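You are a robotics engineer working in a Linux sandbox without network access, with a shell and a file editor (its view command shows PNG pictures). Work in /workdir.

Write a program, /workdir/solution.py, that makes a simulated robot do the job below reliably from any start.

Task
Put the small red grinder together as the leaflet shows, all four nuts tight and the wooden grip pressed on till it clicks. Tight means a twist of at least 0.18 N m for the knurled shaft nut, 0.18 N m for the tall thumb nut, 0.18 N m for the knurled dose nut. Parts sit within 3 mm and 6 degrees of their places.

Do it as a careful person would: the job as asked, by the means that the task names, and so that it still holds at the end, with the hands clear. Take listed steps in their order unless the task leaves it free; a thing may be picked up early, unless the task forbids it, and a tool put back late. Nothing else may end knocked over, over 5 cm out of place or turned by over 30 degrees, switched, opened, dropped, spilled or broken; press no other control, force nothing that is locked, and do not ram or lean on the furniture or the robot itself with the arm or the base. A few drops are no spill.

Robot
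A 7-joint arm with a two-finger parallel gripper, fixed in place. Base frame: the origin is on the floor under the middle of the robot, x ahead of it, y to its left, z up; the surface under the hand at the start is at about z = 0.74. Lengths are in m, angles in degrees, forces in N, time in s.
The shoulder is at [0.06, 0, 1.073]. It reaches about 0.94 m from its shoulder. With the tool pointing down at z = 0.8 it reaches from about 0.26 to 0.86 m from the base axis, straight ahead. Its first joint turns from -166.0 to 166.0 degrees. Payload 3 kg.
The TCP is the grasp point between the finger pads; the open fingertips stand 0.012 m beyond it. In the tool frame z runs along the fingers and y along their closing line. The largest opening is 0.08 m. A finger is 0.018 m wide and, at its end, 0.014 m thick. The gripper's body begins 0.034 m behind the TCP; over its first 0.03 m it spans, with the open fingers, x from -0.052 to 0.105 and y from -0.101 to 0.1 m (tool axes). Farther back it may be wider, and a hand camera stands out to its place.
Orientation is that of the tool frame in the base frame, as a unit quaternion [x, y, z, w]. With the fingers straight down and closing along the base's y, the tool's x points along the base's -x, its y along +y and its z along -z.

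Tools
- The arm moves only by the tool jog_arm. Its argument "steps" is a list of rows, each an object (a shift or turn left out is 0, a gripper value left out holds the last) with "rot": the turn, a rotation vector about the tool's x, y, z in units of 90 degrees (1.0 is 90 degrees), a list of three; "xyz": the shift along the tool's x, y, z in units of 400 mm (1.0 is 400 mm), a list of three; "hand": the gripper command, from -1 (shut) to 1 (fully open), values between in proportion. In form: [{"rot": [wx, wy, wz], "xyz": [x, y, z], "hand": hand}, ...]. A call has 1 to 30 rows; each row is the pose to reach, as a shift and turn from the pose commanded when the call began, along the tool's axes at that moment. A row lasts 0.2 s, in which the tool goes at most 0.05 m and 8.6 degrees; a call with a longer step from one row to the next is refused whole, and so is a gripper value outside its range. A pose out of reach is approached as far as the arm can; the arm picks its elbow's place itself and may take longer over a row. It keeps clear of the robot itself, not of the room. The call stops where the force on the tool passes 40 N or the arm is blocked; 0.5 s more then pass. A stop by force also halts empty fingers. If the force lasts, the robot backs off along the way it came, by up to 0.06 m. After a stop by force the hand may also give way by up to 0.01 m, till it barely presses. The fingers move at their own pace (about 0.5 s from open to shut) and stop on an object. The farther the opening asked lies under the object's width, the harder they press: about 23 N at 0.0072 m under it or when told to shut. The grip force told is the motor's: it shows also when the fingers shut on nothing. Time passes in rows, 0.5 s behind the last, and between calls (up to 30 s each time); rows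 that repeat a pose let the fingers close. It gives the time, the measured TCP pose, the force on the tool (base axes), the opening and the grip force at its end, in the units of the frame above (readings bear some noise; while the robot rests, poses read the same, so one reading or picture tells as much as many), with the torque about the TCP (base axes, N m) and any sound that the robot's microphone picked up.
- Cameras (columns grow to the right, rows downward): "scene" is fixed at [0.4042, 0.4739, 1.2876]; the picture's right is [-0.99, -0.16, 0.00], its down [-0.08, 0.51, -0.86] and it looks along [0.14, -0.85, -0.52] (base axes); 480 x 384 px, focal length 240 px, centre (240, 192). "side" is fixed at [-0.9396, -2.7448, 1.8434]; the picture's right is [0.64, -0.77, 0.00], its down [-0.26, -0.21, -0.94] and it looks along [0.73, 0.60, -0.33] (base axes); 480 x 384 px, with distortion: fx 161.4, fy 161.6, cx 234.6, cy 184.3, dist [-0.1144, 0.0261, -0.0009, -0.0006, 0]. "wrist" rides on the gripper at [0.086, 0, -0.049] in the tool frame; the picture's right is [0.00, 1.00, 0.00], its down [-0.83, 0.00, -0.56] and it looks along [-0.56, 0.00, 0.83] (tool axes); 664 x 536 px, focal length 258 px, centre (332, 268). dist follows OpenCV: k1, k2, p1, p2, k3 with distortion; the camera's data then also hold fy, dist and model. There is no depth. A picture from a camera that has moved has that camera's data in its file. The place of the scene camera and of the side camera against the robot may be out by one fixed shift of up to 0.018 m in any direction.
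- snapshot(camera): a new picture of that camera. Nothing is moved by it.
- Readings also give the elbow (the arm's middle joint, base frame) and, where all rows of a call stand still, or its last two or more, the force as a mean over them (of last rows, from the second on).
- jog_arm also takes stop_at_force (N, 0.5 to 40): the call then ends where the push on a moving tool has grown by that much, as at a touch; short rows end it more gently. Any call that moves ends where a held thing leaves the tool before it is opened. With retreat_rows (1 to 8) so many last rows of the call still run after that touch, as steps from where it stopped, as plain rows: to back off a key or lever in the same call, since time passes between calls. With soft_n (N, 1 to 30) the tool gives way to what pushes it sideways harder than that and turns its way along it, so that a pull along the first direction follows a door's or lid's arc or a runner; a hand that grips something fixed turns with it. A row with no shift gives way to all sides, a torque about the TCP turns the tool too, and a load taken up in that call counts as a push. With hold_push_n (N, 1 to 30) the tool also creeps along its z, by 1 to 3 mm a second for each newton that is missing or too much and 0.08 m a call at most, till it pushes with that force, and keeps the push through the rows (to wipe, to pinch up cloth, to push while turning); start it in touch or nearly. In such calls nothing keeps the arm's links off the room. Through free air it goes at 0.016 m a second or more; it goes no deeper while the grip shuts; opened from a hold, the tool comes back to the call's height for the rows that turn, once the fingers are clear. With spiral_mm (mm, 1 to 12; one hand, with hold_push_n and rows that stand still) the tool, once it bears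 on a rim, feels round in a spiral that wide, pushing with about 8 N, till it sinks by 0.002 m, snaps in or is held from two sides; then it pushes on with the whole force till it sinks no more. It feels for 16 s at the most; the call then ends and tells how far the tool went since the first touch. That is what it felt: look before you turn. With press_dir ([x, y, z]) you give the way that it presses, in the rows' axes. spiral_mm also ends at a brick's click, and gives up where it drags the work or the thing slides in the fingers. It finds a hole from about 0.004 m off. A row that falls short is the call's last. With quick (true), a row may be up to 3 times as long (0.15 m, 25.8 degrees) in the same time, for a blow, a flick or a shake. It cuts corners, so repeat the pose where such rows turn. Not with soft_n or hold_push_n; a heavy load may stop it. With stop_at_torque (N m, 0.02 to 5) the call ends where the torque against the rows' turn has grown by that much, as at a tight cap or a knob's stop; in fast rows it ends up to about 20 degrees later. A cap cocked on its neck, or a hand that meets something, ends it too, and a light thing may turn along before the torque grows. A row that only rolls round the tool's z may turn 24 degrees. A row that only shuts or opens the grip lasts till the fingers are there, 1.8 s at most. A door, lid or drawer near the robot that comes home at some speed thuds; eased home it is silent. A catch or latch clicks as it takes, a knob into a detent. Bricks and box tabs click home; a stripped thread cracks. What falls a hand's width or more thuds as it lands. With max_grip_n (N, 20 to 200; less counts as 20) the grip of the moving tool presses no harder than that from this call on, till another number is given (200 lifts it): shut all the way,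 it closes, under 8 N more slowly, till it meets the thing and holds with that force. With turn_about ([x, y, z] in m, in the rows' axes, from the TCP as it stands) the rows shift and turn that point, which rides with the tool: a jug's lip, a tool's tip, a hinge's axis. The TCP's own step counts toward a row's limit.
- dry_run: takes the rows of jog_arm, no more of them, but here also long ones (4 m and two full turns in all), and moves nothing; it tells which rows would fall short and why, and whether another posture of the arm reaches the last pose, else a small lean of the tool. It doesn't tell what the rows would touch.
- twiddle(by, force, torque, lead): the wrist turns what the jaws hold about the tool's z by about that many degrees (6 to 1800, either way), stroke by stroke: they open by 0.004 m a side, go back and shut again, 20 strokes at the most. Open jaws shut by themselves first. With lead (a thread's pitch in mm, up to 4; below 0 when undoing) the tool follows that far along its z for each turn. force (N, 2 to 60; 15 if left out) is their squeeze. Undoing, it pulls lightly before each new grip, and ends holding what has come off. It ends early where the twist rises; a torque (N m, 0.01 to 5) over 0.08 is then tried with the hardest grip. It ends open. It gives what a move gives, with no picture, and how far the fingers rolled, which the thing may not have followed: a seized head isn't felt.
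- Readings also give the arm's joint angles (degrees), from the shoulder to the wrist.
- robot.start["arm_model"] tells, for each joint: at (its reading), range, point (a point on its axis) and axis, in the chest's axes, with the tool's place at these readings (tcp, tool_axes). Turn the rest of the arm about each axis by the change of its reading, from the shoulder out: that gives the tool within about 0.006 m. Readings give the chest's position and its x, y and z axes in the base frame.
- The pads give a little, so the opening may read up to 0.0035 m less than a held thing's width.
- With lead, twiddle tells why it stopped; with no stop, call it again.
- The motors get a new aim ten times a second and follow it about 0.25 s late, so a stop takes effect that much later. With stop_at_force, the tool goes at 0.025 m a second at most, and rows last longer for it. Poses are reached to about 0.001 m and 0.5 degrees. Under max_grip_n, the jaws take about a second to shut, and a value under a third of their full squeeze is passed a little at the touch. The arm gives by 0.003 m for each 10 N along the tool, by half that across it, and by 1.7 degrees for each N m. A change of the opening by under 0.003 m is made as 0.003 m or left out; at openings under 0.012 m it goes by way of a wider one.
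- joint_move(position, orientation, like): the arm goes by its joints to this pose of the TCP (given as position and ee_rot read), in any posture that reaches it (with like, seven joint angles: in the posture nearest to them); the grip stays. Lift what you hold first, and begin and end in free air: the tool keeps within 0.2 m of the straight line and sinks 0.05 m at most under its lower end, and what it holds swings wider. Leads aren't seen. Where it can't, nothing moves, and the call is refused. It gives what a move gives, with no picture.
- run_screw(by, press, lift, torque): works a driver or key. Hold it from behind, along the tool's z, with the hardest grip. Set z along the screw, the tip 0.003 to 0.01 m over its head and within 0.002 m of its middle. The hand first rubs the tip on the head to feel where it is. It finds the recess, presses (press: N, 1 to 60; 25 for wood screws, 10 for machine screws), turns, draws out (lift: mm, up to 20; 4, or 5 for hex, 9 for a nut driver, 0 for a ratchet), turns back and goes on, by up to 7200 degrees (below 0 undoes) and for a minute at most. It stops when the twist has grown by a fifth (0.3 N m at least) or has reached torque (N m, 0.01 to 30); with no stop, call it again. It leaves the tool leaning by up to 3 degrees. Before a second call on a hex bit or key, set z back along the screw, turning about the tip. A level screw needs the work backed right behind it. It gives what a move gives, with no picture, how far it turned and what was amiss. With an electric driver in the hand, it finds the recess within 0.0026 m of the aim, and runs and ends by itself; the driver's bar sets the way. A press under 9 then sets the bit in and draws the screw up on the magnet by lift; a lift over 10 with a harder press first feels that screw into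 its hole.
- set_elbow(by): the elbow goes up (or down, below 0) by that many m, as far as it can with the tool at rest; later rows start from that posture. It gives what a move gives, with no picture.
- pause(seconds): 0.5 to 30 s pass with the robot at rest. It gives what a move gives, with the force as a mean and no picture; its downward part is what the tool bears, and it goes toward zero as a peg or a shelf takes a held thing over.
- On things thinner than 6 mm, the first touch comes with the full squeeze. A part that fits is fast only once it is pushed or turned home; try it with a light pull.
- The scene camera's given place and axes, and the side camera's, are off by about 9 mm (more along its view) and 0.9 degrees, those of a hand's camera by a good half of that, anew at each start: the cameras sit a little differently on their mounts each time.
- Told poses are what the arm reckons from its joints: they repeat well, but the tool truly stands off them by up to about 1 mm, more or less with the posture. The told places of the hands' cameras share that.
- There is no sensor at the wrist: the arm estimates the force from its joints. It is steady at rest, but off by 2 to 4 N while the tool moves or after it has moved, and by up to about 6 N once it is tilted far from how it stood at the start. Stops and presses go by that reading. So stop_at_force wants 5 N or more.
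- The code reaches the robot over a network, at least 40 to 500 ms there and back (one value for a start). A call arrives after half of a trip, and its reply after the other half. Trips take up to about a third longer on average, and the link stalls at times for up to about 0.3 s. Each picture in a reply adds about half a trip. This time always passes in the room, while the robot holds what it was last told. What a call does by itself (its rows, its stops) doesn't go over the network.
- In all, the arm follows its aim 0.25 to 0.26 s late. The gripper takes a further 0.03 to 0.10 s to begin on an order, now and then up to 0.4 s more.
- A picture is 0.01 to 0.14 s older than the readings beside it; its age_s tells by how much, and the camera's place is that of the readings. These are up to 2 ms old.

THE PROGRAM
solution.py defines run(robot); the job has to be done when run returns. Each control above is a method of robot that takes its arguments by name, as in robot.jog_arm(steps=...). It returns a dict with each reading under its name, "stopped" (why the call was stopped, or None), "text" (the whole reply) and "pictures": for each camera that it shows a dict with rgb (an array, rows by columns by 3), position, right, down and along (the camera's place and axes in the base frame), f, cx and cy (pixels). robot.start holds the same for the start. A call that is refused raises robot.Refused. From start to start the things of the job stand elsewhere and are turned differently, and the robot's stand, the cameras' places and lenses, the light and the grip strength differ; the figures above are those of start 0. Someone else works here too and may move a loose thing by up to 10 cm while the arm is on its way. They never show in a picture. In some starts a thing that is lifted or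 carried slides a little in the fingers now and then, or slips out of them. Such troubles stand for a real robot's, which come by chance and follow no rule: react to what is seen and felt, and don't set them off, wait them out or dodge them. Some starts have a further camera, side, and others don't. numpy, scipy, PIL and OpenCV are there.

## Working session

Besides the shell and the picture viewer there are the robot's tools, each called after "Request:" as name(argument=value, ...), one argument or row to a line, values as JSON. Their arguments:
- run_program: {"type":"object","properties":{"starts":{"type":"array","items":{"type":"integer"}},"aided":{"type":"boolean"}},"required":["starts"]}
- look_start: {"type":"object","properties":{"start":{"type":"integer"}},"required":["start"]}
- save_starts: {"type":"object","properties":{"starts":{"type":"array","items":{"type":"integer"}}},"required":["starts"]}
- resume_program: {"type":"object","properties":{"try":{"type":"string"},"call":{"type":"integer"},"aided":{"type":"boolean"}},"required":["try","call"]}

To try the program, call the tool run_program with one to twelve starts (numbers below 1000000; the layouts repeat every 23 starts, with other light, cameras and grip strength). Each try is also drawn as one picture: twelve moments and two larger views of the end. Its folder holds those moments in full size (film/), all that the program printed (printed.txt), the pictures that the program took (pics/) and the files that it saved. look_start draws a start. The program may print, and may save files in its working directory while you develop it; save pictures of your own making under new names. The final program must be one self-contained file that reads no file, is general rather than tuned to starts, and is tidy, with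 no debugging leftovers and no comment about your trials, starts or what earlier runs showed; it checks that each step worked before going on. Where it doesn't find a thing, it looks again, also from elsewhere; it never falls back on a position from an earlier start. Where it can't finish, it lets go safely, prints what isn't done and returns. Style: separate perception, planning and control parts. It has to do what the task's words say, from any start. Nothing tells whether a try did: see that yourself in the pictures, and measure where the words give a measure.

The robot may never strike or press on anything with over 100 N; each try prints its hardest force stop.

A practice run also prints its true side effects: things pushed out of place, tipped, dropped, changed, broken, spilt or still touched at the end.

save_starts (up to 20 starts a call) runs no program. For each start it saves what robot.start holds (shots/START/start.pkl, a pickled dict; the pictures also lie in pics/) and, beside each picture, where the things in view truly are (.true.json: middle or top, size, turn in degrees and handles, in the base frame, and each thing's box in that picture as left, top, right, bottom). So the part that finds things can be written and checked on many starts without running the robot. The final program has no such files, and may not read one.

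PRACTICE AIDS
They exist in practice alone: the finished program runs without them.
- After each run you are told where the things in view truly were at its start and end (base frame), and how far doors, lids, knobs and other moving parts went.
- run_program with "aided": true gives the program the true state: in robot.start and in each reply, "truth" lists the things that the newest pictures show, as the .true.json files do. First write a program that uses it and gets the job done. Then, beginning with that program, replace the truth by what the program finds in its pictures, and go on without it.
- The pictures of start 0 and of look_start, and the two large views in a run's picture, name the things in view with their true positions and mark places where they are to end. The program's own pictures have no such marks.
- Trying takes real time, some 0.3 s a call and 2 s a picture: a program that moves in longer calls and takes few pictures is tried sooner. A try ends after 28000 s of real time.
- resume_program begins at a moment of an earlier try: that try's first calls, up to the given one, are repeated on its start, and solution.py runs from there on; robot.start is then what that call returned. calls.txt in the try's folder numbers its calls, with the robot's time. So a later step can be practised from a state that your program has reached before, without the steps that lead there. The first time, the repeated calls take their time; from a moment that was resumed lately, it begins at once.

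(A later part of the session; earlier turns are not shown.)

```bash
cd /workdir && cat src/f_plan.py
```

```text
def surface(shape, step):
    points = shape.skin(step)
    return np.float32(points[shape.distance(points) > -0.1 * step])


@functools.lru_cache(maxsize=None)
def finger_points(opening):
    return surface(Shape(*finger_blocks(opening, opening)), 4 * MM)


def placed(poses, points):
    """The points as each of the poses places them; x, y and z come first."""
    poses = np.float32(poses).transpose(1, 0, 2)[:3]
    return poses[..., :3] @ np.float32(points.T) + poses[..., 3:]


HAND_POINTS = surface(HAND, 11 * MM)
HAND_CORNERS = np.vstack([solid.hull() for solid in HAND.solids])
# Margins in mm, from the least that will do, and the cost of having none wider.
FINGER_MARGINS = ((1, 3.0), (2, 1.5), (3.5, 0.5), (6, 0.0))
HAND_MARGINS = ((3.5, 3.0), (7, 1.0), (13, 0.0))
PLAYS = ((6.5, 0.0), (4.5, 0.5), (2.8, 1.5))


class Relief:
    """The tops and undersides of things, or of what they have above some height, over a square of level cells."""

    def __init__(self, things, middle, reach, cell, above=0.0):
        self.low = np.float32(middle[:2]) - reach
        self.cell = cell
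        self.size = int(2 * reach / cell)
        layers = np.full((2, self.size ** 2), -9, np.float32)
        for thing in things:
            if (np.abs(thing.low + thing.high - 2 * middle) < thing.high - thing.low + 2 * reach)[:2].all():
                points = placed(thing.pose[None], thing.shape.skin(1.3 * cell))[:, 0]
                points = points[:, points[2] > above]
                for layer, sign in zip(layers, (1, -1)):
                    np.maximum.at(layer, self.cells(points), sign * points[2])
        layers = layers.reshape(2, self.size, self.size)
        layers[:, [0, -1]] = layers[:, :, [0, -1]] = -9
        self.layers = [cv2.morphologyEx(layer, cv2.MORPH_CLOSE, np.ones((3, 3))) for layer in layers]
        self.grown = {}

    def cells(self, points):
        row, column = (np.clip((points[axis] - self.low[axis]) / self.cell, 0, self.size - 1).astype(np.int32)
                       for axis in (0, 1))
        return row * self.size + column

    def layer(self, index, margin):
        """The tops (0) or the negated undersides (1), grown by a margin in mm."""
        if (index, margin) not in self.grown:
            grow = cv2.dilate if margin > 0 else cv2.erode
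            disc = cv2.getStructuringElement(cv2.MORPH_ELLIPSE, (2 * round(abs(margin) * MM / self.cell) + 1,) * 2)
            layer = grow(self.layers[index], disc) + np.float32(margin * MM)
            layer[[0, -1]] = layer[:, [0, -1]] = -9
            self.grown[index, margin] = layer.ravel()
        return self.grown[index, margin]

    def crowding(self, points, margins, way=()):
        """The cost, for each set of points, of leaving by the corners of a way and then straight up."""
        costs = np.zeros(points.shape[1])
        stops = [np.zeros(3)] + [start + share * (end - start) for start, end in zip([np.zeros(3), *way], way)
                                 for share in (0.1, 0.25, 0.5, 0.75, 1)]
        for stop in stops:
            moved = points + np.float32(np.atleast_2d(stop)).T[..., None]
            cells, here = self.cells(moved), np.full(len(costs), np.inf)
            for margin, cost in margins:
                clear = moved[2] > self.layer(0, margin)[cells]
                if stop is not stops[-1]:
                    clear |= -moved[2] > self.layer(1, margin)[cells]
                here[clear.all(axis=1)] = cost
            costs = np.maximum(costs, here)
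        return costs

    def clears(self, points, margin, way=()):
        return self.crowding(points, [(margin, 0.0)], way) == 0

    def covers(self, points):
        """Whether something hangs or lies over any of the points."""
        undersides = -self.layer(1, -1.5)[self.cells(points)]
        return ((undersides > points[2] + 4 * MM) & (undersides < 8)).any()


class Room:
    """What the arm has to keep clear of: things, and a level floor."""

    def __init__(self, things, floor=TABLE):
        self.things = list(things)
        self.floor = floor
        self.reliefs = {}

    def without(self, thing):
        return Room([other for other in self.things if other is not thing], self.floor)

    def neighbours(self, thing):
        """The loose things that may be in the hand's way to a thing, the worst first."""
        gaps = {other: Room([other]).gaps(thing.points()).min() - (other.high[2] - TABLE)
                for other in self.things if other.loose and other is not thing}
        return [other for other in sorted(gaps, key=gaps.get) if gaps[other] < 0.06]

    @property
    def body(self):
        return next(thing.pose for thing in self.things if thing.kind is BODY)

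    def fixed(self):
        return Room([thing for thing in self.things if not thing.loose], self.floor)

    def whole(self):
        return Relief(self.things, np.zeros(3), 1.2, 4 * MM)

    def astray(self):
        return Relief([thing for thing in self.things if thing.loose], np.zeros(3), 1.2, 8 * MM)

    def headroom(self, points):
        """How far each set of points may sink and stay well above things, wherever a loose one may have been put."""
        tops = np.maximum(self.whole.layer(0, 20)[self.whole.cells(points)],
                          self.astray.layer(0, 120)[self.astray.cells(points)] - 105 * MM)
        return (points[2] - np.maximum(tops, self.floor + 35 * MM)).min(axis=1)

    def about(self, point):
        key = tuple(np.round(point[:2] / 0.05))
        if key not in self.reliefs:
            self.reliefs[key] = Relief(self.things, np.r_[key, 0] * 0.05, 0.26, MM)
        return self.reliefs[key]

    def gaps(self, points):
        """How far each point is from the nearest thing."""
        return np.min([thing.shape.distance(apply(inverse(thing.pose), points)) for thing in self.things], axis=0)

    def heights(self, points):
        return points[2].min(axis=-1) - self.floor

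    def crowding(self, balls):
        """The cost, for each set of the arm's balls, of being so near to things."""
        gaps = balls[..., 2].min(axis=1) - self.floor
        for thing in self.things:
            near = ((balls > thing.low - 80 * MM) & (balls < thing.high + 80 * MM)).all(axis=2)
            if near.any():
                np.minimum.at(gaps, np.nonzero(near)[0], thing.shape.distance(apply(inverse(thing.pose), balls[near])))
        return np.where(gaps > 53 * MM, 6 * np.maximum(0, (82 * MM - gaps) / (27 * MM)) ** 2, np.inf)


class Grasps:
    """Poses of the tool in a thing's frame. A row holds one grasp and those that the thing's symmetry makes of it."""

    def __init__(self, kind, grasps):
        poses, self.widths, self.costs = map(np.array, zip(*grasps))
        count = kind.folds or 36
        turns = np.array([frame(rotation=turn(Z * 2 * np.pi * index / count)) for index in range(count)])
        self.poses = turns @ poses[:, None]


def leaning(lean):
    """The tool's rotation when it points down, but for a lean about its closing line that raises the camera."""
    return turn(Y * lean) @ np.diag([-1.0, 1, -1])


def pinches(kind, hold, lean, heights, backs):
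    """The grasps of one hold with the tool leaning so far about the fingers' closing line."""
    rotation = leaning(lean)
    yaws = np.arange(0, 360 / kind.folds, 360 / hold.turns) * DEG if kind.folds else [0.0]
    touched = np.array(list(itertools.product((-3.5 * MM, 3.5 * MM), np.array([-1, 1]) * (hold.width / 2 - MM), [hold.span.mean()])))
    for (rank, height), place, back in itertools.product(heights, hold.places, backs if lean else [0]):
        pose = frame(np.r_[place, height] + back * np.sign(lean) * X - PAD_MIDDLE * rotation[:, 2], rotation)
        line = apply(inverse(pose), np.r_[place, 0] + np.linspace(*hold.span, 100)[:, None] * Z)
        contact = np.mean(np.abs(line[:, ::2] - [0, PAD_MIDDLE]).max(axis=1) < 8.5 * MM) * np.ptp(hold.span)
        cost = hold.cost + 0.4 * rank + back / (6 * MM) + 2 * max(0.0, 1 - contact / (9 * MM))
        for turned in (frame(rotation=turn(Z * yaw)) for yaw in yaws if contact > min(4 * MM, 0.9 * np.ptp(hold.span))):
            if (kind.shape.distance(apply(turned, np.r_[place, 0] + touched)).max() < 2 * MM
                    and kind.shape.distance(apply(turned @ pose, finger_points(hold.width + 2 * MM))).min() > 0.2 * MM):
                yield turned @ pose, hold.width, cost


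@functools.lru_cache(maxsize=None)
def fitting_grasps(kind):
    """Every pinch across the thing's axis by which it can be fitted."""
    leans = np.r_[0:45:5, 45:141 if kind.rolls else 61:7.5] * DEG
    grasps = []
    for hold, lean in itertools.product(kind.holds, np.r_[leans, -leans[1:]]):
        lowest = hold.floor + 1.8 * MM + 8.6 * MM * np.cos(lean) + 9 * MM * abs(np.sin(lean))
        grasps += pinches(kind, hold, lean, enumerate(np.unique(np.maximum(hold.heights, lowest))), hold.backs)
    return Grasps(kind, grasps)


@functools.lru_cache(maxsize=None)
def stretching_grasps(kind):
    """Finely graded pinches with the fingertips, for a thing at the very end of the arm's reach."""
    hold = kind.holds[0]
    heights = list(enumerate(hold.heights[-1] + np.array([0, 1.5]) * MM))
    return Grasps(kind, [grasp for lean in np.arange(0, 40, 0.75) * DEG
                         for grasp in pinches(kind, hold, lean, heights, np.array([0, 2, 4]) * MM)])


@functools.lru_cache(maxsize=None)
def turning_grasps(kind):
    """Pinches across the thing's axis from every side, its underside too."""
    grasps = []
    for hold, lean in itertools.product([*kind.holds, *kind.spare_holds], np.arange(-174, 181, 6) * DEG):
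        heights = [(0, hold.span.mean()), *enumerate(hold.heights, 1), *enumerate(hold.span.sum() - hold.heights, 1)]
        grasps += pinches(kind, hold, lean, heights, (0, 4 * MM)[:1 + (hold.width > 8 * MM)])
    return Grasps(kind, grasps)


@functools.lru_cache(maxsize=None)
def slanting_grasps(kind):
    """Pinches of a lying thing by its ends or corners: good enough to shift it, but not to fit it."""
    skin, grasps = kind.shape.skin(MM), []
    skin = skin[np.abs(skin[:, 0]) < 3 * MM]
    for slant, height, lean, back in itertools.product(
            np.arange(-70, 71, 10) * DEG, np.linspace(0.2, 0.8, 5) * kind.shape.high[2],
            np.arange(-40, 41, 10) * DEG, np.array([0, 3.5, 6]) * MM):
        flat = turn(X * slant) @ np.array([-Y, Z, -X]).T
        strip = (skin - height * Z) @ flat
        strip = strip[np.abs(strip[:, 0]) < 9 * MM]
        if not len(strip):
            continue
        ends = np.array([strip[side * strip[:, 1] > (side * strip[:, 1]).max() - 0.4 * MM].mean(axis=0) for side in (-1, 1)])
        width, skew = round(np.ptp(strip[:, 1]) / (2 * MM)) * 2 * MM, np.abs(ends[:, 0]).max()
        if skew < 5.5 * MM:
            pose = frame(height * Z + flat @ [0, ends[:, 1].mean(), -back], flat @ turn(Y * lean)) @ frame(-PAD_MIDDLE * Z)
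            if kind.shape.distance(apply(pose, finger_points(width + 4 * MM))).min() > 0.2 * MM:
                grasps.append((pose, width, (skew + back) / (3 * MM)))
    return Grasps(kind, grasps)


def releases(kind, grasp):
    """The rotations at which a thing so gripped may be let go over the table, and the cost of how it will then lie."""
    leans = np.arange(-180, 180, 6)
    rotations = np.array([leaning(lean * DEG) for lean in leans]) @ grasp[:3, :3].T
    rests = kind.tips_to(rotations)
    costs = (rests + np.roll(rests, 1) + np.roll(rests, -1)) / (12 * DEG) + tilt(rotations) / (6 * DEG)
    return [(rotation, cost) for lean, rotation, cost in zip(leans, rotations, costs) if -55 < lean < 75]


class Access(NamedTuple):
    """How the hand gets at a thing: its way out when open, and its way out when it holds the thing."""
    cost: float
    thing: Thing
    grasp: np.ndarray
    joints: np.ndarray
    width: float
    opening: float
    open_way: tuple
    held_way: tuple


class Site:
    """The ways to get at a thing at one pose among others, worked out as they are asked for.

    For a place where the thing is to be put, held_way says how it gets there; it goes ahead of the hand.
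    """

    def __init__(self, chain, others, thing, grasps, held_way=None, cost=0.0):
        self.chain = chain
        self.others = others
        self.thing = thing
        self.grasps = grasps
        self.held_way = held_way
        self.tools = thing.pose @ grasps.poses
        lean = np.pi - tilt(self.tools)
        lowest = self.tools[..., 2, 3] + (self.tools[..., 2, :3] @ HAND_CORNERS.T).min(axis=-1) - others.floor
        self.costs = np.where((lean < 75 * DEG) & chain.spans(self.tools), cost + (lean / (30 * DEG)) ** 2, np.inf)
        self.costs += np.where(lowest > 3.5 * MM, np.maximum(0, 1 - lowest / (10 * MM)), np.inf)
        if held_way:
            self.costs[(self.tools[..., :3, 3] - thing.middle) @ held_way[-1] < 0] = np.inf
        self.accesses = {}

    def own(self):
        """The thing's own relief. One that is held may have slid against the fingertips, which does not hinder them."""
        pose = self.thing.pose if self.held_way is None else shifted(self.thing.pose, -2.5 * MM * Z)
        return Relief([Thing(self.thing.kind, pose)], self.thing.middle, self.thing.shape.span + 20 * MM, MM)

    def lifts(self):
        """The ways by which the thing itself can leave its place, and their costs."""
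        if self.held_way is not None:
            return [(self.held_way, 0.0)]
        points = placed(self.thing.pose[None], self.thing.shape.skin(2 * MM))
        near, rise, low = self.others.about(self.thing.middle), 4 * MM * Z, self.thing.low[2]
        if 12 * MM < low - TABLE < 30 * MM:  # it may lie on the grinder's base, under the doser
            near = Relief(self.others.things, self.thing.middle, self.thing.shape.span + 60 * MM, MM, low + 10 * MM)
        ways = [(rise, rise + 45 * MM * level(angle)) for angle in np.arange(0, 360, 30) * DEG]
        return [((), 0.0)] * (not near.covers(points)) + [(way, 1.5) for way in ways if near.clears(points, -1.5, way)[0]]

    def passes(self, points, margin, way):
        """Whether each set of points gets past the thing itself: by a straight way, if there is one, and then up."""
        free = self.own.clears(points + np.float32(way[0]).T[..., None] if way else points, margin)
        for share in (0, 0.15, 0.35, 0.6) if way else ():
            local = apply(inverse(self.thing.pose), points.transpose(1, 2, 0) + share * way[0][:, None])
            near = np.linalg.norm(local - self.thing.shape.middle, axis=2) < self.thing.shape.span + margin * MM
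            free[np.nonzero(near)[0][self.thing.shape.distance(local[near]) < 0.6 * margin * MM]] = False
        return free

    def best(self, rows):
        """For each row of grasps, the cheapest access or None."""
        fresh = [row for row in rows if row not in self.accesses]
< truncated lines 303-489 >
...best

    def transfer(self, room, thing, step, body):
        """The next move that brings the thing to the step's seat, and whether it ends there.

        If it cannot go there at once, it is put down elsewhere to be gripped anew, or a neighbour is put aside.
        """
        others, grasps = room.without(thing), fitting_grasps(thing.kind)
        picks, seats = self.picks(others, thing, grasps), self.seats(others, step, body, grasps)
        direct = pair(picks, seats)
        if direct and direct.cost < 11:
            return direct, True
        move = self.freeing(room, thing, grasps) or self.detour(others, picks, seats, direct.cost + 3 if direct else np.inf)
        if not move and not (direct and direct.cost < 16) and tilt(thing.pose) > 10 * DEG:
            move = self.righting(others, thing)
        if not move and not direct:
            move = self.clearing(room, thing)
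        if not move and not direct:
            move = self.nudging(room, thing)
            self.barred.append((thing.kind, self.spare_spot(others, thing)))
        return (move, False) if move else (direct, True)

    def detour(self, others, picks, seats, limit):
        """The best move to a spare place from which the thing can go on to its seat."""
        best, thing, grasps = None, picks[0].thing, picks[0].grasps
        for place in self.spare_places(others, thing, grasps):
            first = pair(picks, [place], limit)
            if first:
                settled = Thing(thing.kind, thing.kind.settled(place.thing.pose))
                second = pair(self.picks(others, settled, grasps), seats, min(limit - first.cost, 11))
                if second:
                    best, limit = first, 0.85 * (first.cost + second.cost)
        return best

    def righting(self, others, thing):
        """A move that turns a fallen thing as far toward upright as the hand can, and lets it tip the rest of the way."""
        grasps, picks, best = turning_grasps(thing.kind), [], None
        for site in self.picks(others, thing, grasps):
            rows = np.flatnonzero(np.isfinite(site.costs.min(axis=1)))
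            picks += [(grasps.costs[row] + pick.cost, pick) for row, pick in zip(rows, site.best(rows)) if pick]
        picks.sort(key=lambda entry: entry[0] + min(cost for _, cost in releases(thing.kind, entry[1].grasp)))
        for cost, pick in picks[:12]:
            place = self.placing(self.tipped_places(others, thing, Grasps(thing.kind, [(pick.grasp, pick.width, 0.0)])))
            if place and tilt(place.thing.pose) < max(tilt(thing.pose) - 30 * DEG, 10 * DEG):
                best = min(filter(None, [best, Transfer(cost + place.cost, pick, place)]), key=lambda move: move.cost)
        return best

    def makeshifts(self, thing):
        """Sets of pinches that will do to shift a thing as it lies."""
        small_and_lying = thing.lying and thing.shape.span < 40 * MM
        far = np.linalg.norm(thing.middle - self.chain.shoulder) > 0.8
        return [grasps(thing.kind) for grasps, apt in
                ((slanting_grasps, small_and_lying), (turning_grasps, True), (stretching_grasps, far)) if apt]

    def clearing(self, room, thing):
        """A move that takes a thing from a tight corner into the open as it lies, by any pinch that will hold."""
        others, best = room.without(thing), None
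        spot, choices = self.spare_spot(others, thing), self.makeshifts(thing)
        rests = [frame(spot, turn(Z * yaw * DEG)) @ thing.kind.grounded(thing.pose[:3, :3]) for yaw in range(0, 360, 45)]
        for grasps in choices:
            places = [Site(self.chain, others, Thing(thing.kind, rest), grasps, ()) for rest in rests]
            best = pair(self.picks(others, thing, grasps), places, best.cost if best else np.inf) or best
        return best or next(filter(None, (self.freeing(room, thing, grasps, 16) for grasps in choices)), None)

    def nudging(self, room, thing):
        """A shove toward the open for a thing that could be pinched there, or a move that makes room for that."""
        others = room.without(thing)
        free = Thing(thing.kind, frame(self.spare_spot(others, thing)) @ thing.kind.grounded(thing.pose[:3, :3]))
        if all(self.effort(others.things, free, grasps) > 11 for grasps in self.makeshifts(free)):
            return None
        return self.shove(others, thing) or self.shove(others.fixed, thing) and self.first_aside(room, room.neighbours(thing))

    def shove(self, others, thing):
        """The stroke that takes a thing the farthest from what is fixed, toward the middle of its half of the table."""
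        home = apply(others.body, (60 * MM, np.copysign(0.28, apply(inverse(others.body), thing.middle)[1]), 0))
        shifts = np.array([[length * MM * level(angle * DEG) for length in range(0, 91, 6)] for angle in range(0, 360, 15)])
        skins, ends = apply(thing.pose, thing.shape.skin(thing.shape.span / 8)) + MM * Z + shifts[..., None, :], thing.middle + shifts
        gaps = others.gaps(skins).min(axis=-1)
        merits = (np.minimum(others.fixed.gaps(skins).min(axis=-1), 25 * MM) - 0.5 * np.linalg.norm(ends - home, axis=-1)
                  + np.minimum(others.fixed.gaps(ends * [1, 1, 0] + (TABLE + 0.14) * Z), 0.12))
        gains = (merits - merits[0, 0]) * np.logical_and.accumulate(gaps > min(gaps[0, 0] - MM, 0), axis=1)
        shifts, gains = shifts[:, 3::4].reshape(-1, 3), gains[:, 3::4].ravel()
        for shift, opening in itertools.product(shifts[np.argsort(-gains)[:np.sum(gains > 6 * MM)]], (0, 80 * MM)):
            stance = self.stance(others, shoves(thing, shift, opening), opening)
            if stance:
                return Nudge(thing, shifted(thing.pose, shift), *stance, opening)
        return None

    def aside(self, room, thing, grasps, limit=np.inf):
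        others = room.without(thing)
        return pair(self.picks(others, thing, grasps), self.spare_places(others, thing, grasps), limit)

    def first_aside(self, room, things):
        return next(filter(None, (self.aside(room, thing, fitting_grasps(thing.kind), 12) for thing in things)), None)

    def freeing(self, room, thing, grasps, limit=12):
        """A move that takes away a loose neighbour that is in the way."""
        near, effort = room.neighbours(thing), self.effort(room.things, thing, grasps, limit)
        for gone in [[other] for other in near] + [near] * (len(near) > 1):
            if self.effort([other for other in room.things if other not in gone], thing, grasps, limit) < effort - 2:
                move = self.first_aside(room, gone)
                if move:
                    return move
        return None

    def effort(self, things, thing, grasps=None, limit=12):
        """The least cost of getting at the thing among the others, up to a limit."""
        sites = self.picks(Room(things).without(thing), thing, grasps or fitting_grasps(thing.kind))
        there_and_back = pair(sites, sites, 2 * limit)
        return there_and_back.pick.cost if there_and_back else limit

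    def walled_in(self, room, thing, earlier, body):
        """Whether the thing will be harder to get at, or beyond reach, once the parts of the earlier steps are fitted."""
        fixed = room.fixed.things
        built = fixed + [Thing(step.kind, body @ step.seat) for step in earlier]
        later = self.effort(built, thing)
        return (later > 4 and later > self.effort(fixed, thing) + 1.5
                or later > 10 and all(self.effort(built, thing, grasps) > 10 for grasps in self.makeshifts(thing)))

    def vantage(self, room, joints, mount, points, distance, earlier=(), leans=(34, 22, 46, 10, 58)):
        """A tool pose and posture from which the camera sees the points, from another side than the earlier views."""
        target = points.mean(axis=0)
        choices = list(itertools.product((1, 1.2, 1.45, 1.8), range(len(leans)), np.arange(0, 360, 20) * DEG))
        cameras = np.array([gaze(target, scale * distance, azimuth, leans[rank] * DEG) for scale, rank, azimuth in choices])
        tools = cameras @ inverse(mount.true)
        postures, slack = self.chain.solve(tools)
        moving = placed(tools, np.vstack([HAND_POINTS, finger_points(0.08)]))
        costs = (np.array([3 * (scale - 1) + 0.25 * rank for scale, rank, _ in choices])
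                 + self.chain.strain(postures, slack) + 0.2 * np.abs(postures - joints).max(axis=1)
                 + 3 * room.crowding(self.chain.links(postures)))
        costs[~room.whole.clears(moving, 24) | (moving[2].min(axis=1) < max(room.floor, TABLE + 0.1) + 20 * MM)] = np.inf
        for view in earlier:
            angle = np.arccos(np.clip(cameras[:, :3, 2] @ unit(target - view.camera[:3, 3]), -1, 1))
            costs += 4 * np.maximum(0, 1 - angle / (55 * DEG))
        screens = [(thing.shape, thing.pose) for thing in room.things if thing.high[2] > points[:, 2].min() + 20 * MM]
        best, limit = None, np.inf
        for index in np.argsort(costs):
            if costs[index] >= limit:
                break
            cost = costs[index] + 6 * screened(points, cameras[index, :3, 3], screens).mean()
            if cost < limit:
                best, limit = (tools[index], postures[index]), cost - 0.2
        return best

    def stance(self, room, strokes, opening):
        """Of some strokes (lists of tool poses), the one with the most room and ease, with its first posture."""
        strokes, costs = np.array(strokes), np.zeros(len(strokes))
        for points, margins in ((finger_points(opening), FINGER_MARGINS), (HAND_POINTS, HAND_MARGINS)):
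            for tools in strokes.swapaxes(0, 1) if len(strokes) else ():
                live = np.isfinite(costs)
                moved = placed(tools[live], points)
                costs[live] += np.where(room.heights(moved) > margins[0][0] * MM,
                                        room.about(strokes[0, 0, :3, 3]).crowding(moved, margins), np.inf)
        strokes, costs = strokes[np.isfinite(costs)], costs[np.isfinite(costs)]
        for tools in strokes.swapaxes(0, 1)[::-1] if len(strokes) else ():
            postures, slack = self.chain.solve(tools)
            costs += self.chain.strain(postures, slack) + room.crowding(self.chain.links(postures))
        return (strokes[costs.argmin()], postures[costs.argmin()]) if np.isfinite(costs).any() else None

    def swing(self, room, first, last, moving, margin, lowest):
        """The tool's poses as the joints go from one posture to another; None if things or a least height are in the way."""
        postures = np.linspace(first, last, 2 + int(np.abs(last - first).max() / (1.5 * DEG)))
        arc = self.chain.forward(postures)[0]
        points = placed(arc, moving)
        free = points[2].min() > lowest and room.whole.clears(points, margin).all()
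        return arc if free and room.crowding(self.chain.links(postures)).max() < 1.5 + 30 / margin ** 2 else None

    def climb(self, room, tool, joints, height, moving):
        """The poses by which the tool gets up to a height, and the posture there.

        It rises straight as far as that is easy for the arm, and then at a slant toward easier reach.
        """
        rise = max(0.0, height - tool[2, 3])
        straight = np.array([shifted(tool, share * rise * Z) for share in np.linspace(0, 1, 2 + int(rise / 0.025))])
        postures, slack = self.chain.solve(straight, joints)
        easy = (slack > np.clip(slack[0] - DEG, 0, 6 * DEG)) & (postures[:, 3] < 158 * DEG)
        top = np.argmin(np.r_[easy[1:], False])
        if top == len(straight) - 1:
            return straight[top:], postures[top]
        outward = (tool[:3, 3] - self.chain.shoulder) * [1, 1, 0]
        easier = heading(outward) + np.pi * (np.linalg.norm(outward) > 0.5)
        further, ends = self.chain.solve(np.array([
            shifted(straight[-1], shift * level(easier + side * DEG))
            for shift in (0.03, 0.06, 0.1, 0.16, 0.24) for side in (0, 30, -30, 60, -60)]), postures[top])
        for posture in further[self.chain.ease(further, ends) > 6 * DEG]:
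            arc = self.swing(room, postures[top], posture, moving, 4, room.floor)
            if arc is not None:
                return np.vstack([straight[top:top + 1], arc[1:]]), posture
        top = np.argmin(np.r_[(slack[1:] >= 0) & (postures[1:, 3] < 173 * DEG), False])
        return straight[top:top + 1], postures[top]

    def skim(self, room, postures, moving, ends):
        """The tool's poses for the postures, lowered as far as things, the arm and the heights of the two ends allow."""
        arc = self.chain.forward(postures)[0]
        most = np.maximum(0, room.headroom(placed(arc, moving)))
        most[[0, -1]] = np.minimum(most[[0, -1]], arc[[0, -1], 2, 3] - ends)
        drops, easy = np.zeros(len(arc)), np.ones(len(arc), bool)
        for share in (0.25, 0.5, 0.75, 1):
            joints, slack = self.chain.solve(np.array([shifted(pose, -share * drop * Z) for pose, drop in zip(arc, most)]), postures)
            easy &= self.chain.strain(joints, slack) + room.crowding(self.chain.links(joints)) < 4
            easy &= (self.chain.ease(joints, slack) > 5 * DEG) & (joints[:, 5] > 10 * DEG)
            drops[easy] = share * most[easy]
        along = np.cumsum([0] + [max(shift, 0.2 * swing) for shift, swing in map(apart, arc, arc[1:])])
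        drops = (drops + 1.2 * np.maximum(0, np.abs(along - along[:, None]) - 15 * MM)).min(axis=1)
        return np.array([shifted(pose, -max(0.0, drop) * Z) for pose, drop in zip(arc, drops)])

    def route(self, room, start, joints, goal, goal_joints, carried, low):
        """Legs of tool poses from start to goal: up, across as the joints swing, and down.

        carried are the points of the fingers and of what they hold, in the tool's frame. On the way across they
        stay above all that is loose, since it may have been moved. A low way spares what slips a deep fall.
        """
        moving = np.vstack([HAND_POINTS, carried])
        lowest = max(room.floor, TABLE + 0.1) + 15 * MM
        for height in np.arange(min(start[2, 3], goal[2, 3]), TABLE + 0.6, 0.02):
            if all(placed(tool[None], moving)[2].min() + max(0.0, height - tool[2, 3]) > lowest for tool in (start, goal)):
                rising, first = self.climb(room, start, joints, height, moving)
                sinking, last = self.climb(room, goal, goal_joints, height, moving)
                arc = self.swing(room, first, last, moving, 16, lowest)
                if arc is not None:
                    if low:
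                        ends = [tool[2, 3] if len(way) == 1 else way[-1][2, 3] for tool, way in ((start, rising), (goal, sinking))]
                        arc = self.skim(room, np.linspace(first, last, len(arc)), moving, ends)
                    way = np.vstack([rising[:-1], arc, sinking[:-1][::-1]])
                    return [way[:1], way[1:], goal[None]]
        return None
```

```bash
cd /workdir && cat src/g_arm.py
```

```text
# ======================================================================================
# Control
# ======================================================================================

class Setback(Exception):
    """Something went otherwise than planned."""


class Impasse(Setback):
    """A setback that trying again will hardly overcome."""


class Arm:
    """The robot's controls in terms of poses."""

    def __init__(self, robot):
        self.robot = robot
        self.reading = robot.start
        self.aim = self.pose
        self.chain = Chain(robot.start)
        self.mount = Mount()
        self.sounds = []

    @property
    def pose(self):
        return frame(self.reading["position"], Rotation.from_quat(self.reading["ee_rot"]).as_matrix())

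    @property
    def joints(self):
        """The joint angles; of the two sets for the shoulder that give this posture, the usual one."""
        joints = np.radians(self.reading["joint angles"])
        if self.flipped:
            joints[:3] = wrap(joints[0] + np.pi), -joints[1], wrap(joints[2] + np.pi)
        return joints

    @property
    def flipped(self):
        return abs(self.reading["joint angles"][2]) > 100

    @property
    def opening(self):
        return self.reading["opening"]

    @property
    def halted(self):
        return bool(self.reading["stopped"]) or self.said("out of reach")

    def said(self, words):
        return words in self.reading["text"]

    def call(self, control, **arguments):
        try:
            self.reading = getattr(self.robot, control)(**arguments)
        except self.robot.Refused as refusal:
            raise Setback(f"{control} was refused: {refusal}") from refusal
        self.sounds += [self.reading["heard"]] if self.reading.get("heard") else []

    def reckon(self, aim):
        """Keeps track of the commanded pose, which the readings give only with some play."""
        lost = self.halted or self.said("commanded pose is now the measured") or apart(aim, self.pose)[0] > 12 * MM
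        self.aim = self.pose if lost else between(aim, self.pose, [0.5])[0]

    def follow(self, legs, step=35 * MM, **guards):
        """Takes the tool through the poses of each leg, resting between legs; tells whether nothing stopped it."""
        way = [self.aim]
        for leg in legs:
            poses = np.array([way[-1], *leg])
            moves = [apart(first, second) for first, second in zip(poses, poses[1:])]
            rows = np.r_[0, np.cumsum([max(shift / step, swing / (7 * DEG)) + 1e-9 for shift, swing in moves])]
            if rows[-1] * step > 0.05 * MM:
                way += [way[-1]] * 2 * (len(way) > 1)
                for place in np.interp(np.linspace(0, rows[-1], int(rows[-1]) + 2)[1:], rows, np.arange(len(rows))):
                    index = min(int(place), len(leg) - 1)
                    way.append(between(poses[index], poses[index + 1], [place - index])[0])
        for first in range(1, len(way), 30):
            poses = np.array(way[first:first + 30])
            rows = [{"xyz": (move[:3, 3] / 0.4).tolist(), "rot": (turn_vector(move) / (90 * DEG)).tolist()}
                    for move in inverse(self.aim) @ poses]
            self.call("jog_arm", steps=rows, **guards)
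            self.reckon(poses[-1])
            if self.halted:
                return False
        return True

    def raise_elbow(self, joints):
        """Brings the elbow, which drifts sideways as the tool moves, back up to where that posture has it."""
        postures, slack = self.chain.solve(self.aim[None], joints)
        planned, now = self.chain.forward(np.array([postures[0], self.joints]))[1][:, 3]
        if slack[0] > 0 and np.linalg.norm(planned - now) > 60 * MM and planned[2] > now[2] + 5 * MM:
            self.call("set_elbow", by=float(planned[2] - now[2]))
            self.reckon(self.aim)

    def take_posture(self, joints):
        self.call("joint_move", position=self.aim[:3, 3].tolist(), like=np.degrees(joints).tolist(),
                  orientation=Rotation.from_matrix(self.aim[:3, :3]).as_quat().tolist())
        self.reckon(self.aim)

    def feel(self, goal, force=6.0, step=4 * MM, play=2 * MM):
        """Moves slowly and straight toward the goal till something is in the way; tells whether it got there.

        The force is only estimated, so a touch counts once it has been felt twice.
        """
        left = np.inf
        while not self.follow([[goal]], step, stop_at_force=force):
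            before, left = left, apart(self.pose, goal)[0]
            if not 3 * MM < left < before - 2.5 * MM or self.said("left the tool"):
                break
        return apart(self.pose, goal)[0] < play

    def search_hole(self, force):
        """Presses down and feels round in a spiral."""
        self.call("jog_arm", steps=[{}] * 3, hold_push_n=force, spiral_mm=4, press_dir=(-self.aim[2, :3]).tolist())
        self.aim = self.pose

    def twiddle(self, angle):
        """Turns a nut along its thread; tells whether it came to be tight."""
        self.call("twiddle", by=angle, force=20, torque=0.3, lead=np.sign(angle) * PITCH / MM)
        self.aim = self.pose
        return self.said("torque asked for")

    def spread(self, opening):
        self.call("jog_arm", steps=[{"hand": float(np.clip(opening / (40 * MM) - 1, -1, 1))}])

    def rest(self):
        self.call("pause", seconds=0.5)
        self.reckon(self.aim)

    def look(self):
        self.rest()
        return View(self.robot.snapshot(camera="wrist")["pictures"]["wrist"], self.pose, self.opening, self.mount)
```

```bash
cd /workdir && sed -n 300,492p src/f_plan.py
```

```text
    def best(self, rows):
        """For each row of grasps, the cheapest access or None."""
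        fresh = [row for row in rows if row not in self.accesses]
        self.accesses.update(dict.fromkeys(fresh))
        for width in np.unique(self.grasps.widths[fresh]):
            wanted = np.isin(np.arange(len(self.costs)), fresh) & (self.grasps.widths == width)
            chosen = np.argwhere(np.isfinite(self.costs) & wanted[:, None])
            for some in batches(len(chosen), 150):
                for (row, _), access in zip(chosen[some], self.assess(tuple(chosen[some].T), width)):
                    if access.cost < (self.accesses[row].cost if self.accesses[row] else np.inf):
                        self.accesses[row] = access
        return [self.accesses[row] for row in rows]

    def postures(self, tools):
        """The arm's postures for the tool's poses, and their costs. The elbow swings aside if the forearm needs room."""
        joints, slack = self.chain.solve(tools)
        crowding = self.others.crowding(self.chain.links(joints))
        costs, tight = self.chain.strain(joints, slack) + crowding, np.flatnonzero((crowding > 5) & (slack > 0))
        for seeds in joints[tight] + np.radians([[[0, 0, swing, 0, -swing, 0, 0]] for swing in (55, -55)]) if len(tight) else ():
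            swung, slack = self.chain.solve(tools[tight], seeds)
            cost = 1 + self.chain.strain(swung, slack) + self.others.crowding(self.chain.links(swung))
            better = cost < costs[tight]
            joints[tight[better]], costs[tight[better]] = swung[better], cost[better]
        return joints, costs

    def assess(self, chosen, width):
        tools, near = self.tools[chosen], self.others.about(self.thing.middle)
        hand, shut = placed(tools, HAND_POINTS), placed(tools, finger_points(width))
        costs, openings, backed = np.full(len(tools), np.inf), np.zeros(len(tools)), np.zeros(len(tools), bool)
        back = -60 * MM * tools[:, :3, 2]
        for slanting in (False, True):
            rest = np.flatnonzero((costs > 2) & (tools[:, 2, 2] > -0.98) if slanting else costs > 0)
            way = (back[rest],) if slanting else ()
            extra = slanting + near.crowding(hand[:, rest], HAND_MARGINS, way)
            extra[~self.passes(hand[:, rest], HAND_MARGINS[0][0], way)] = np.inf
            for play, cost in PLAYS:
                opening = float(np.clip(width + 2 * play * MM, 13 * MM, 80 * MM))
                live = extra + cost < costs[rest]
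                index, live_way = rest[live], tuple(corner[live] for corner in way)
                fingers = placed(tools[index], finger_points(opening))
                total = extra[live] + cost + near.crowding(fingers, FINGER_MARGINS, live_way)
                better = (total < costs[index]) & self.passes(fingers, 1, live_way) & (self.others.heights(fingers) > MM)
                costs[index[better]], openings[index[better]], backed[index[better]] = total[better], opening, slanting
        lift = np.full(len(tools), -1)
        for number, (way, cost) in enumerate(self.lifts):
            rest = np.flatnonzero(np.isfinite(costs) & (lift < 0))
            extra = 0.5 * near.crowding(shut[:, rest], FINGER_MARGINS, way) + cost
            good = np.isfinite(extra) & near.clears(hand[:, rest], HAND_MARGINS[0][0], way)
            costs[rest[good]] += extra[good]
            lift[rest[good]] = number
        costs[lift < 0] = np.inf
        joints, live = np.zeros((len(tools), 7)), lift >= 0
        if live.any():
            joints[live], strain = self.postures(tools[live])
            costs[live] += self.costs[chosen][live] + strain
            hovers = tools.copy()
            hovers[:, :3, 3] += back * backed[:, None]
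            hovers[:, 2, 3] = np.maximum(hovers[:, 2, 3], self.thing.high[2] + 37 * MM)
            costs[np.flatnonzero(live)[self.chain.solve(hovers[live], joints[live])[1] < 0]] = np.inf
            for corner in (self.held_way or ())[-2:]:
                costs[live] += self.chain.strain(*self.chain.solve(frame(corner) @ tools[live], joints[live])) / 2
        return [Access(costs[index], self.thing, grasp, joints[index], width, openings[index],
                       (back[index],) if backed[index] else (), self.lifts[lift[index]][0] if live[index] else ())
                for index, grasp in enumerate(self.grasps.poses[chosen])]


class Transfer(NamedTuple):
    cost: float
    pick: Access
    place: Access


class Nudge(NamedTuple):
    """A stroke of the tool by which a fingertip shoves a thing to the end pose."""
    thing: Thing
    end: np.ndarray
    stroke: np.ndarray
    joints: np.ndarray
    opening: float


def shoves(thing, shift, opening):
    """Strokes (poses of the tool) that begin with a fingertip just behind a thing and take it along by the shift."""
    way, centre, starts = unit(shift), apply(thing.pose, thing.kind.centre), []
    rear = (apply(thing.pose, thing.shape.skin(2 * MM)) @ way).min() - 3 * MM
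    for side, yaw, lean in itertools.product((1, -1) if opening else (0,), range(0, 360, 15), (-31, -24, -12, 0, 15, 30, 42)):
        rotation, finger = turn(Z * yaw * DEG) @ leaning(lean * DEG), finger_points(opening)
        finger = finger[side * finger[:, 1] >= 0] @ rotation.T
        tip = finger[finger[:, 2] < finger[:, 2].min() + np.clip(centre[2] - thing.low[2], 5 * MM, 12 * MM)]
        beside = finger[finger[:, 2] < finger[:, 2].min() + thing.high[2] - thing.low[2]]
        place = (centre - tip.mean(axis=0)) * [1, 1, 0]
        place += (rear - ((beside + place) @ way).max()) * way + (thing.low[2] - finger[:, 2].min()) * Z
        starts += [frame(place + gap * Z, rotation) for gap in (2 * MM, 4.5 * MM, 8 * MM) if gap < centre[2] - thing.low[2]]
    starts = np.array(starts)
    own = Relief([thing], thing.middle, thing.shape.span + 20 * MM, MM)
    starts = starts[own.clears(placed(starts, finger_points(opening)), 2) & own.clears(placed(starts, HAND_POINTS), 6)]
    return np.array([frame(share * shift) for share in np.linspace(0, 1, 5)]) @ starts[:, None]


def pair(picks, places, limit=np.inf):
    """The cheapest way to take a thing from one of the picks to one of the places without letting go."""
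    costs, best = picks[0].grasps.costs, None
    for pick, place in itertools.product(picks, places) if picks[0].lifts else ():
        bounds = costs + pick.costs.min(axis=1) + place.costs.min(axis=1)
        order = np.argsort(bounds)
        for rows in np.array_split(order, 1 + pick.costs.size // 150):
            rows = rows[bounds[rows] < limit]
            if not len(rows):
                break
            rows = [row for row, first in zip(rows, pick.best(rows))
                    if first and costs[row] + first.cost + place.costs[row].min() < limit]
            for row, first, last in zip(rows, pick.best(rows), place.best(rows)):
                if last and costs[row] + first.cost + last.cost < limit:
                    best = Transfer(costs[row] + first.cost + last.cost, first, last)
                    limit = best.cost
    return best


def raised(tool, height):
    """The tool's pose lifted, if need be, till the fingertips are at that height."""
    return shifted(tool, max(0.0, height - apply(tool, finger_points(30 * MM))[:, 2].min()) * Z)


def gaze(target, distance, azimuth, lean):
    """A camera that looks at the target, leaning from straight down toward the azimuth."""
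    rotation = turn(Z * azimuth) @ turn(-Y * lean) @ np.array([Y, X, -Z])
    return frame(target - distance * rotation[:, 2], rotation)


class Planner:
    """Chooses grasps, places to look from and ways between them."""

    def __init__(self, chain):
        self.chain = chain
        self.shunned = []
        self.barred = []

    def seats(self, others, step, body, grasps):
        """The sites at which a step's part may be let go: on its seat or, where that is too tight, just above."""
        return [Site(self.chain, others, Thing(step.kind, shifted(step.landing(body), drop * Z)), grasps,
                     tuple(body[:3, :3] @ corner for corner in way), drop / (2.5 * MM))
                for drop in step.drops for way in step.ways]

    def spare_spot(self, others, thing):
        """The spot on the table that is farthest from other things and still in easy reach, unless it is of no use."""
        relief = Room(others.things + [thing]).whole
        spots = apply(others.body, np.mgrid[-140:200:4, -520:521:4, 0:1].reshape(3, -1).T * MM)
        free, lofty = (cv2.distanceTransform(np.uint8(relief.layers[0] < top), cv2.DIST_L2, 5).ravel()[relief.cells(spots.T)]
                       * relief.cell for top in (0, TABLE + 40 * MM))
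        reach = np.linalg.norm((spots - self.chain.shoulder)[:, :2], axis=1)
        footprint = np.linalg.norm((thing.points() - thing.middle)[:, :2], axis=1).max()
        merits = (np.minimum(free, thing.shape.span + max(0.06, 2 * thing.shape.high[2])) + 0.4 * np.minimum(lofty, 0.15)
                  + 20 * np.minimum(free, footprint + 20 * MM) - 30 * (reach - 0.55) ** 4
                  - 0.02 * np.linalg.norm(spots - thing.middle, axis=1))
        for kind, spot in self.barred:
            merits -= 0.1 * (kind is thing.kind) * (np.linalg.norm(spots - spot, axis=1) < 0.12)
        return spots[merits.argmax()]

    def spare_places(self, others, thing, grasps):
        """Sites on a spare spot, with the thing turned every way in which it can rest."""
        spot = self.spare_spot(others, thing)
        rests = [(0, 0.0), (90, 0.0), (102, 0.5), (115, 1.5)] if thing.kind.rolls else [(0, 0.0)]
        return [Site(self.chain, others, Thing(thing.kind, frame(spot, turn(Z * yaw * DEG)) @ thing.kind.resting(rest)),
                     grasps, (), cost)
                for rest, cost in rests for yaw in (range(0, 360, 45) if rest or thing.kind.folds else [0])]

    def tipped_places(self, others, thing, grasps):
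        """Sites on or just over a spare spot for a thing that is held one way; the more upright it ends, the cheaper."""
        spot, sites = self.spare_spot(others, thing), []
        for (rotation, cost), drop, yaw in itertools.product(
                releases(thing.kind, grasps.poses[0, 0]), (0, 5 * MM, 10 * MM, 16 * MM), range(0, 360, 45)):
            pose = frame(spot + drop * Z, turn(Z * yaw * DEG)) @ thing.kind.grounded(rotation)
            sites.append(Site(self.chain, others, Thing(thing.kind, pose), grasps, (), 3 + drop / (4 * MM) + cost))
        return sites

    def picks(self, others, thing, grasps):
        """The sites at which the thing can be picked up. Grasps like those that have failed there cost more."""
        sites = [Site(self.chain, others, version, grasps) for version in thing.versions()]
        for site, tool in itertools.product(sites, self.shunned):
            if np.linalg.norm(tool[:3, 3] - thing.middle) < thing.shape.span + 10 * MM:
                site.costs += 3 * np.exp(-((site.tools - tool)[..., :3, :3] ** 2).sum(axis=(2, 3)) / 0.4)
        return sites

    def placing(self, sites):
        """The best access at any of the sites, for a thing that is already held."""
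        best = None
        for site in sorted(sites, key=lambda site: site.costs.min()):
            if site.costs.min() < (best.cost if best else np.inf):
                best = min(filter(None, [best, *site.best([0])]), key=lambda access: access.cost, default=None)
        return best

    def transfer(self, room, thing, step, body):
        """The next move that brings the thing to the step's seat, and whether it ends there.
```

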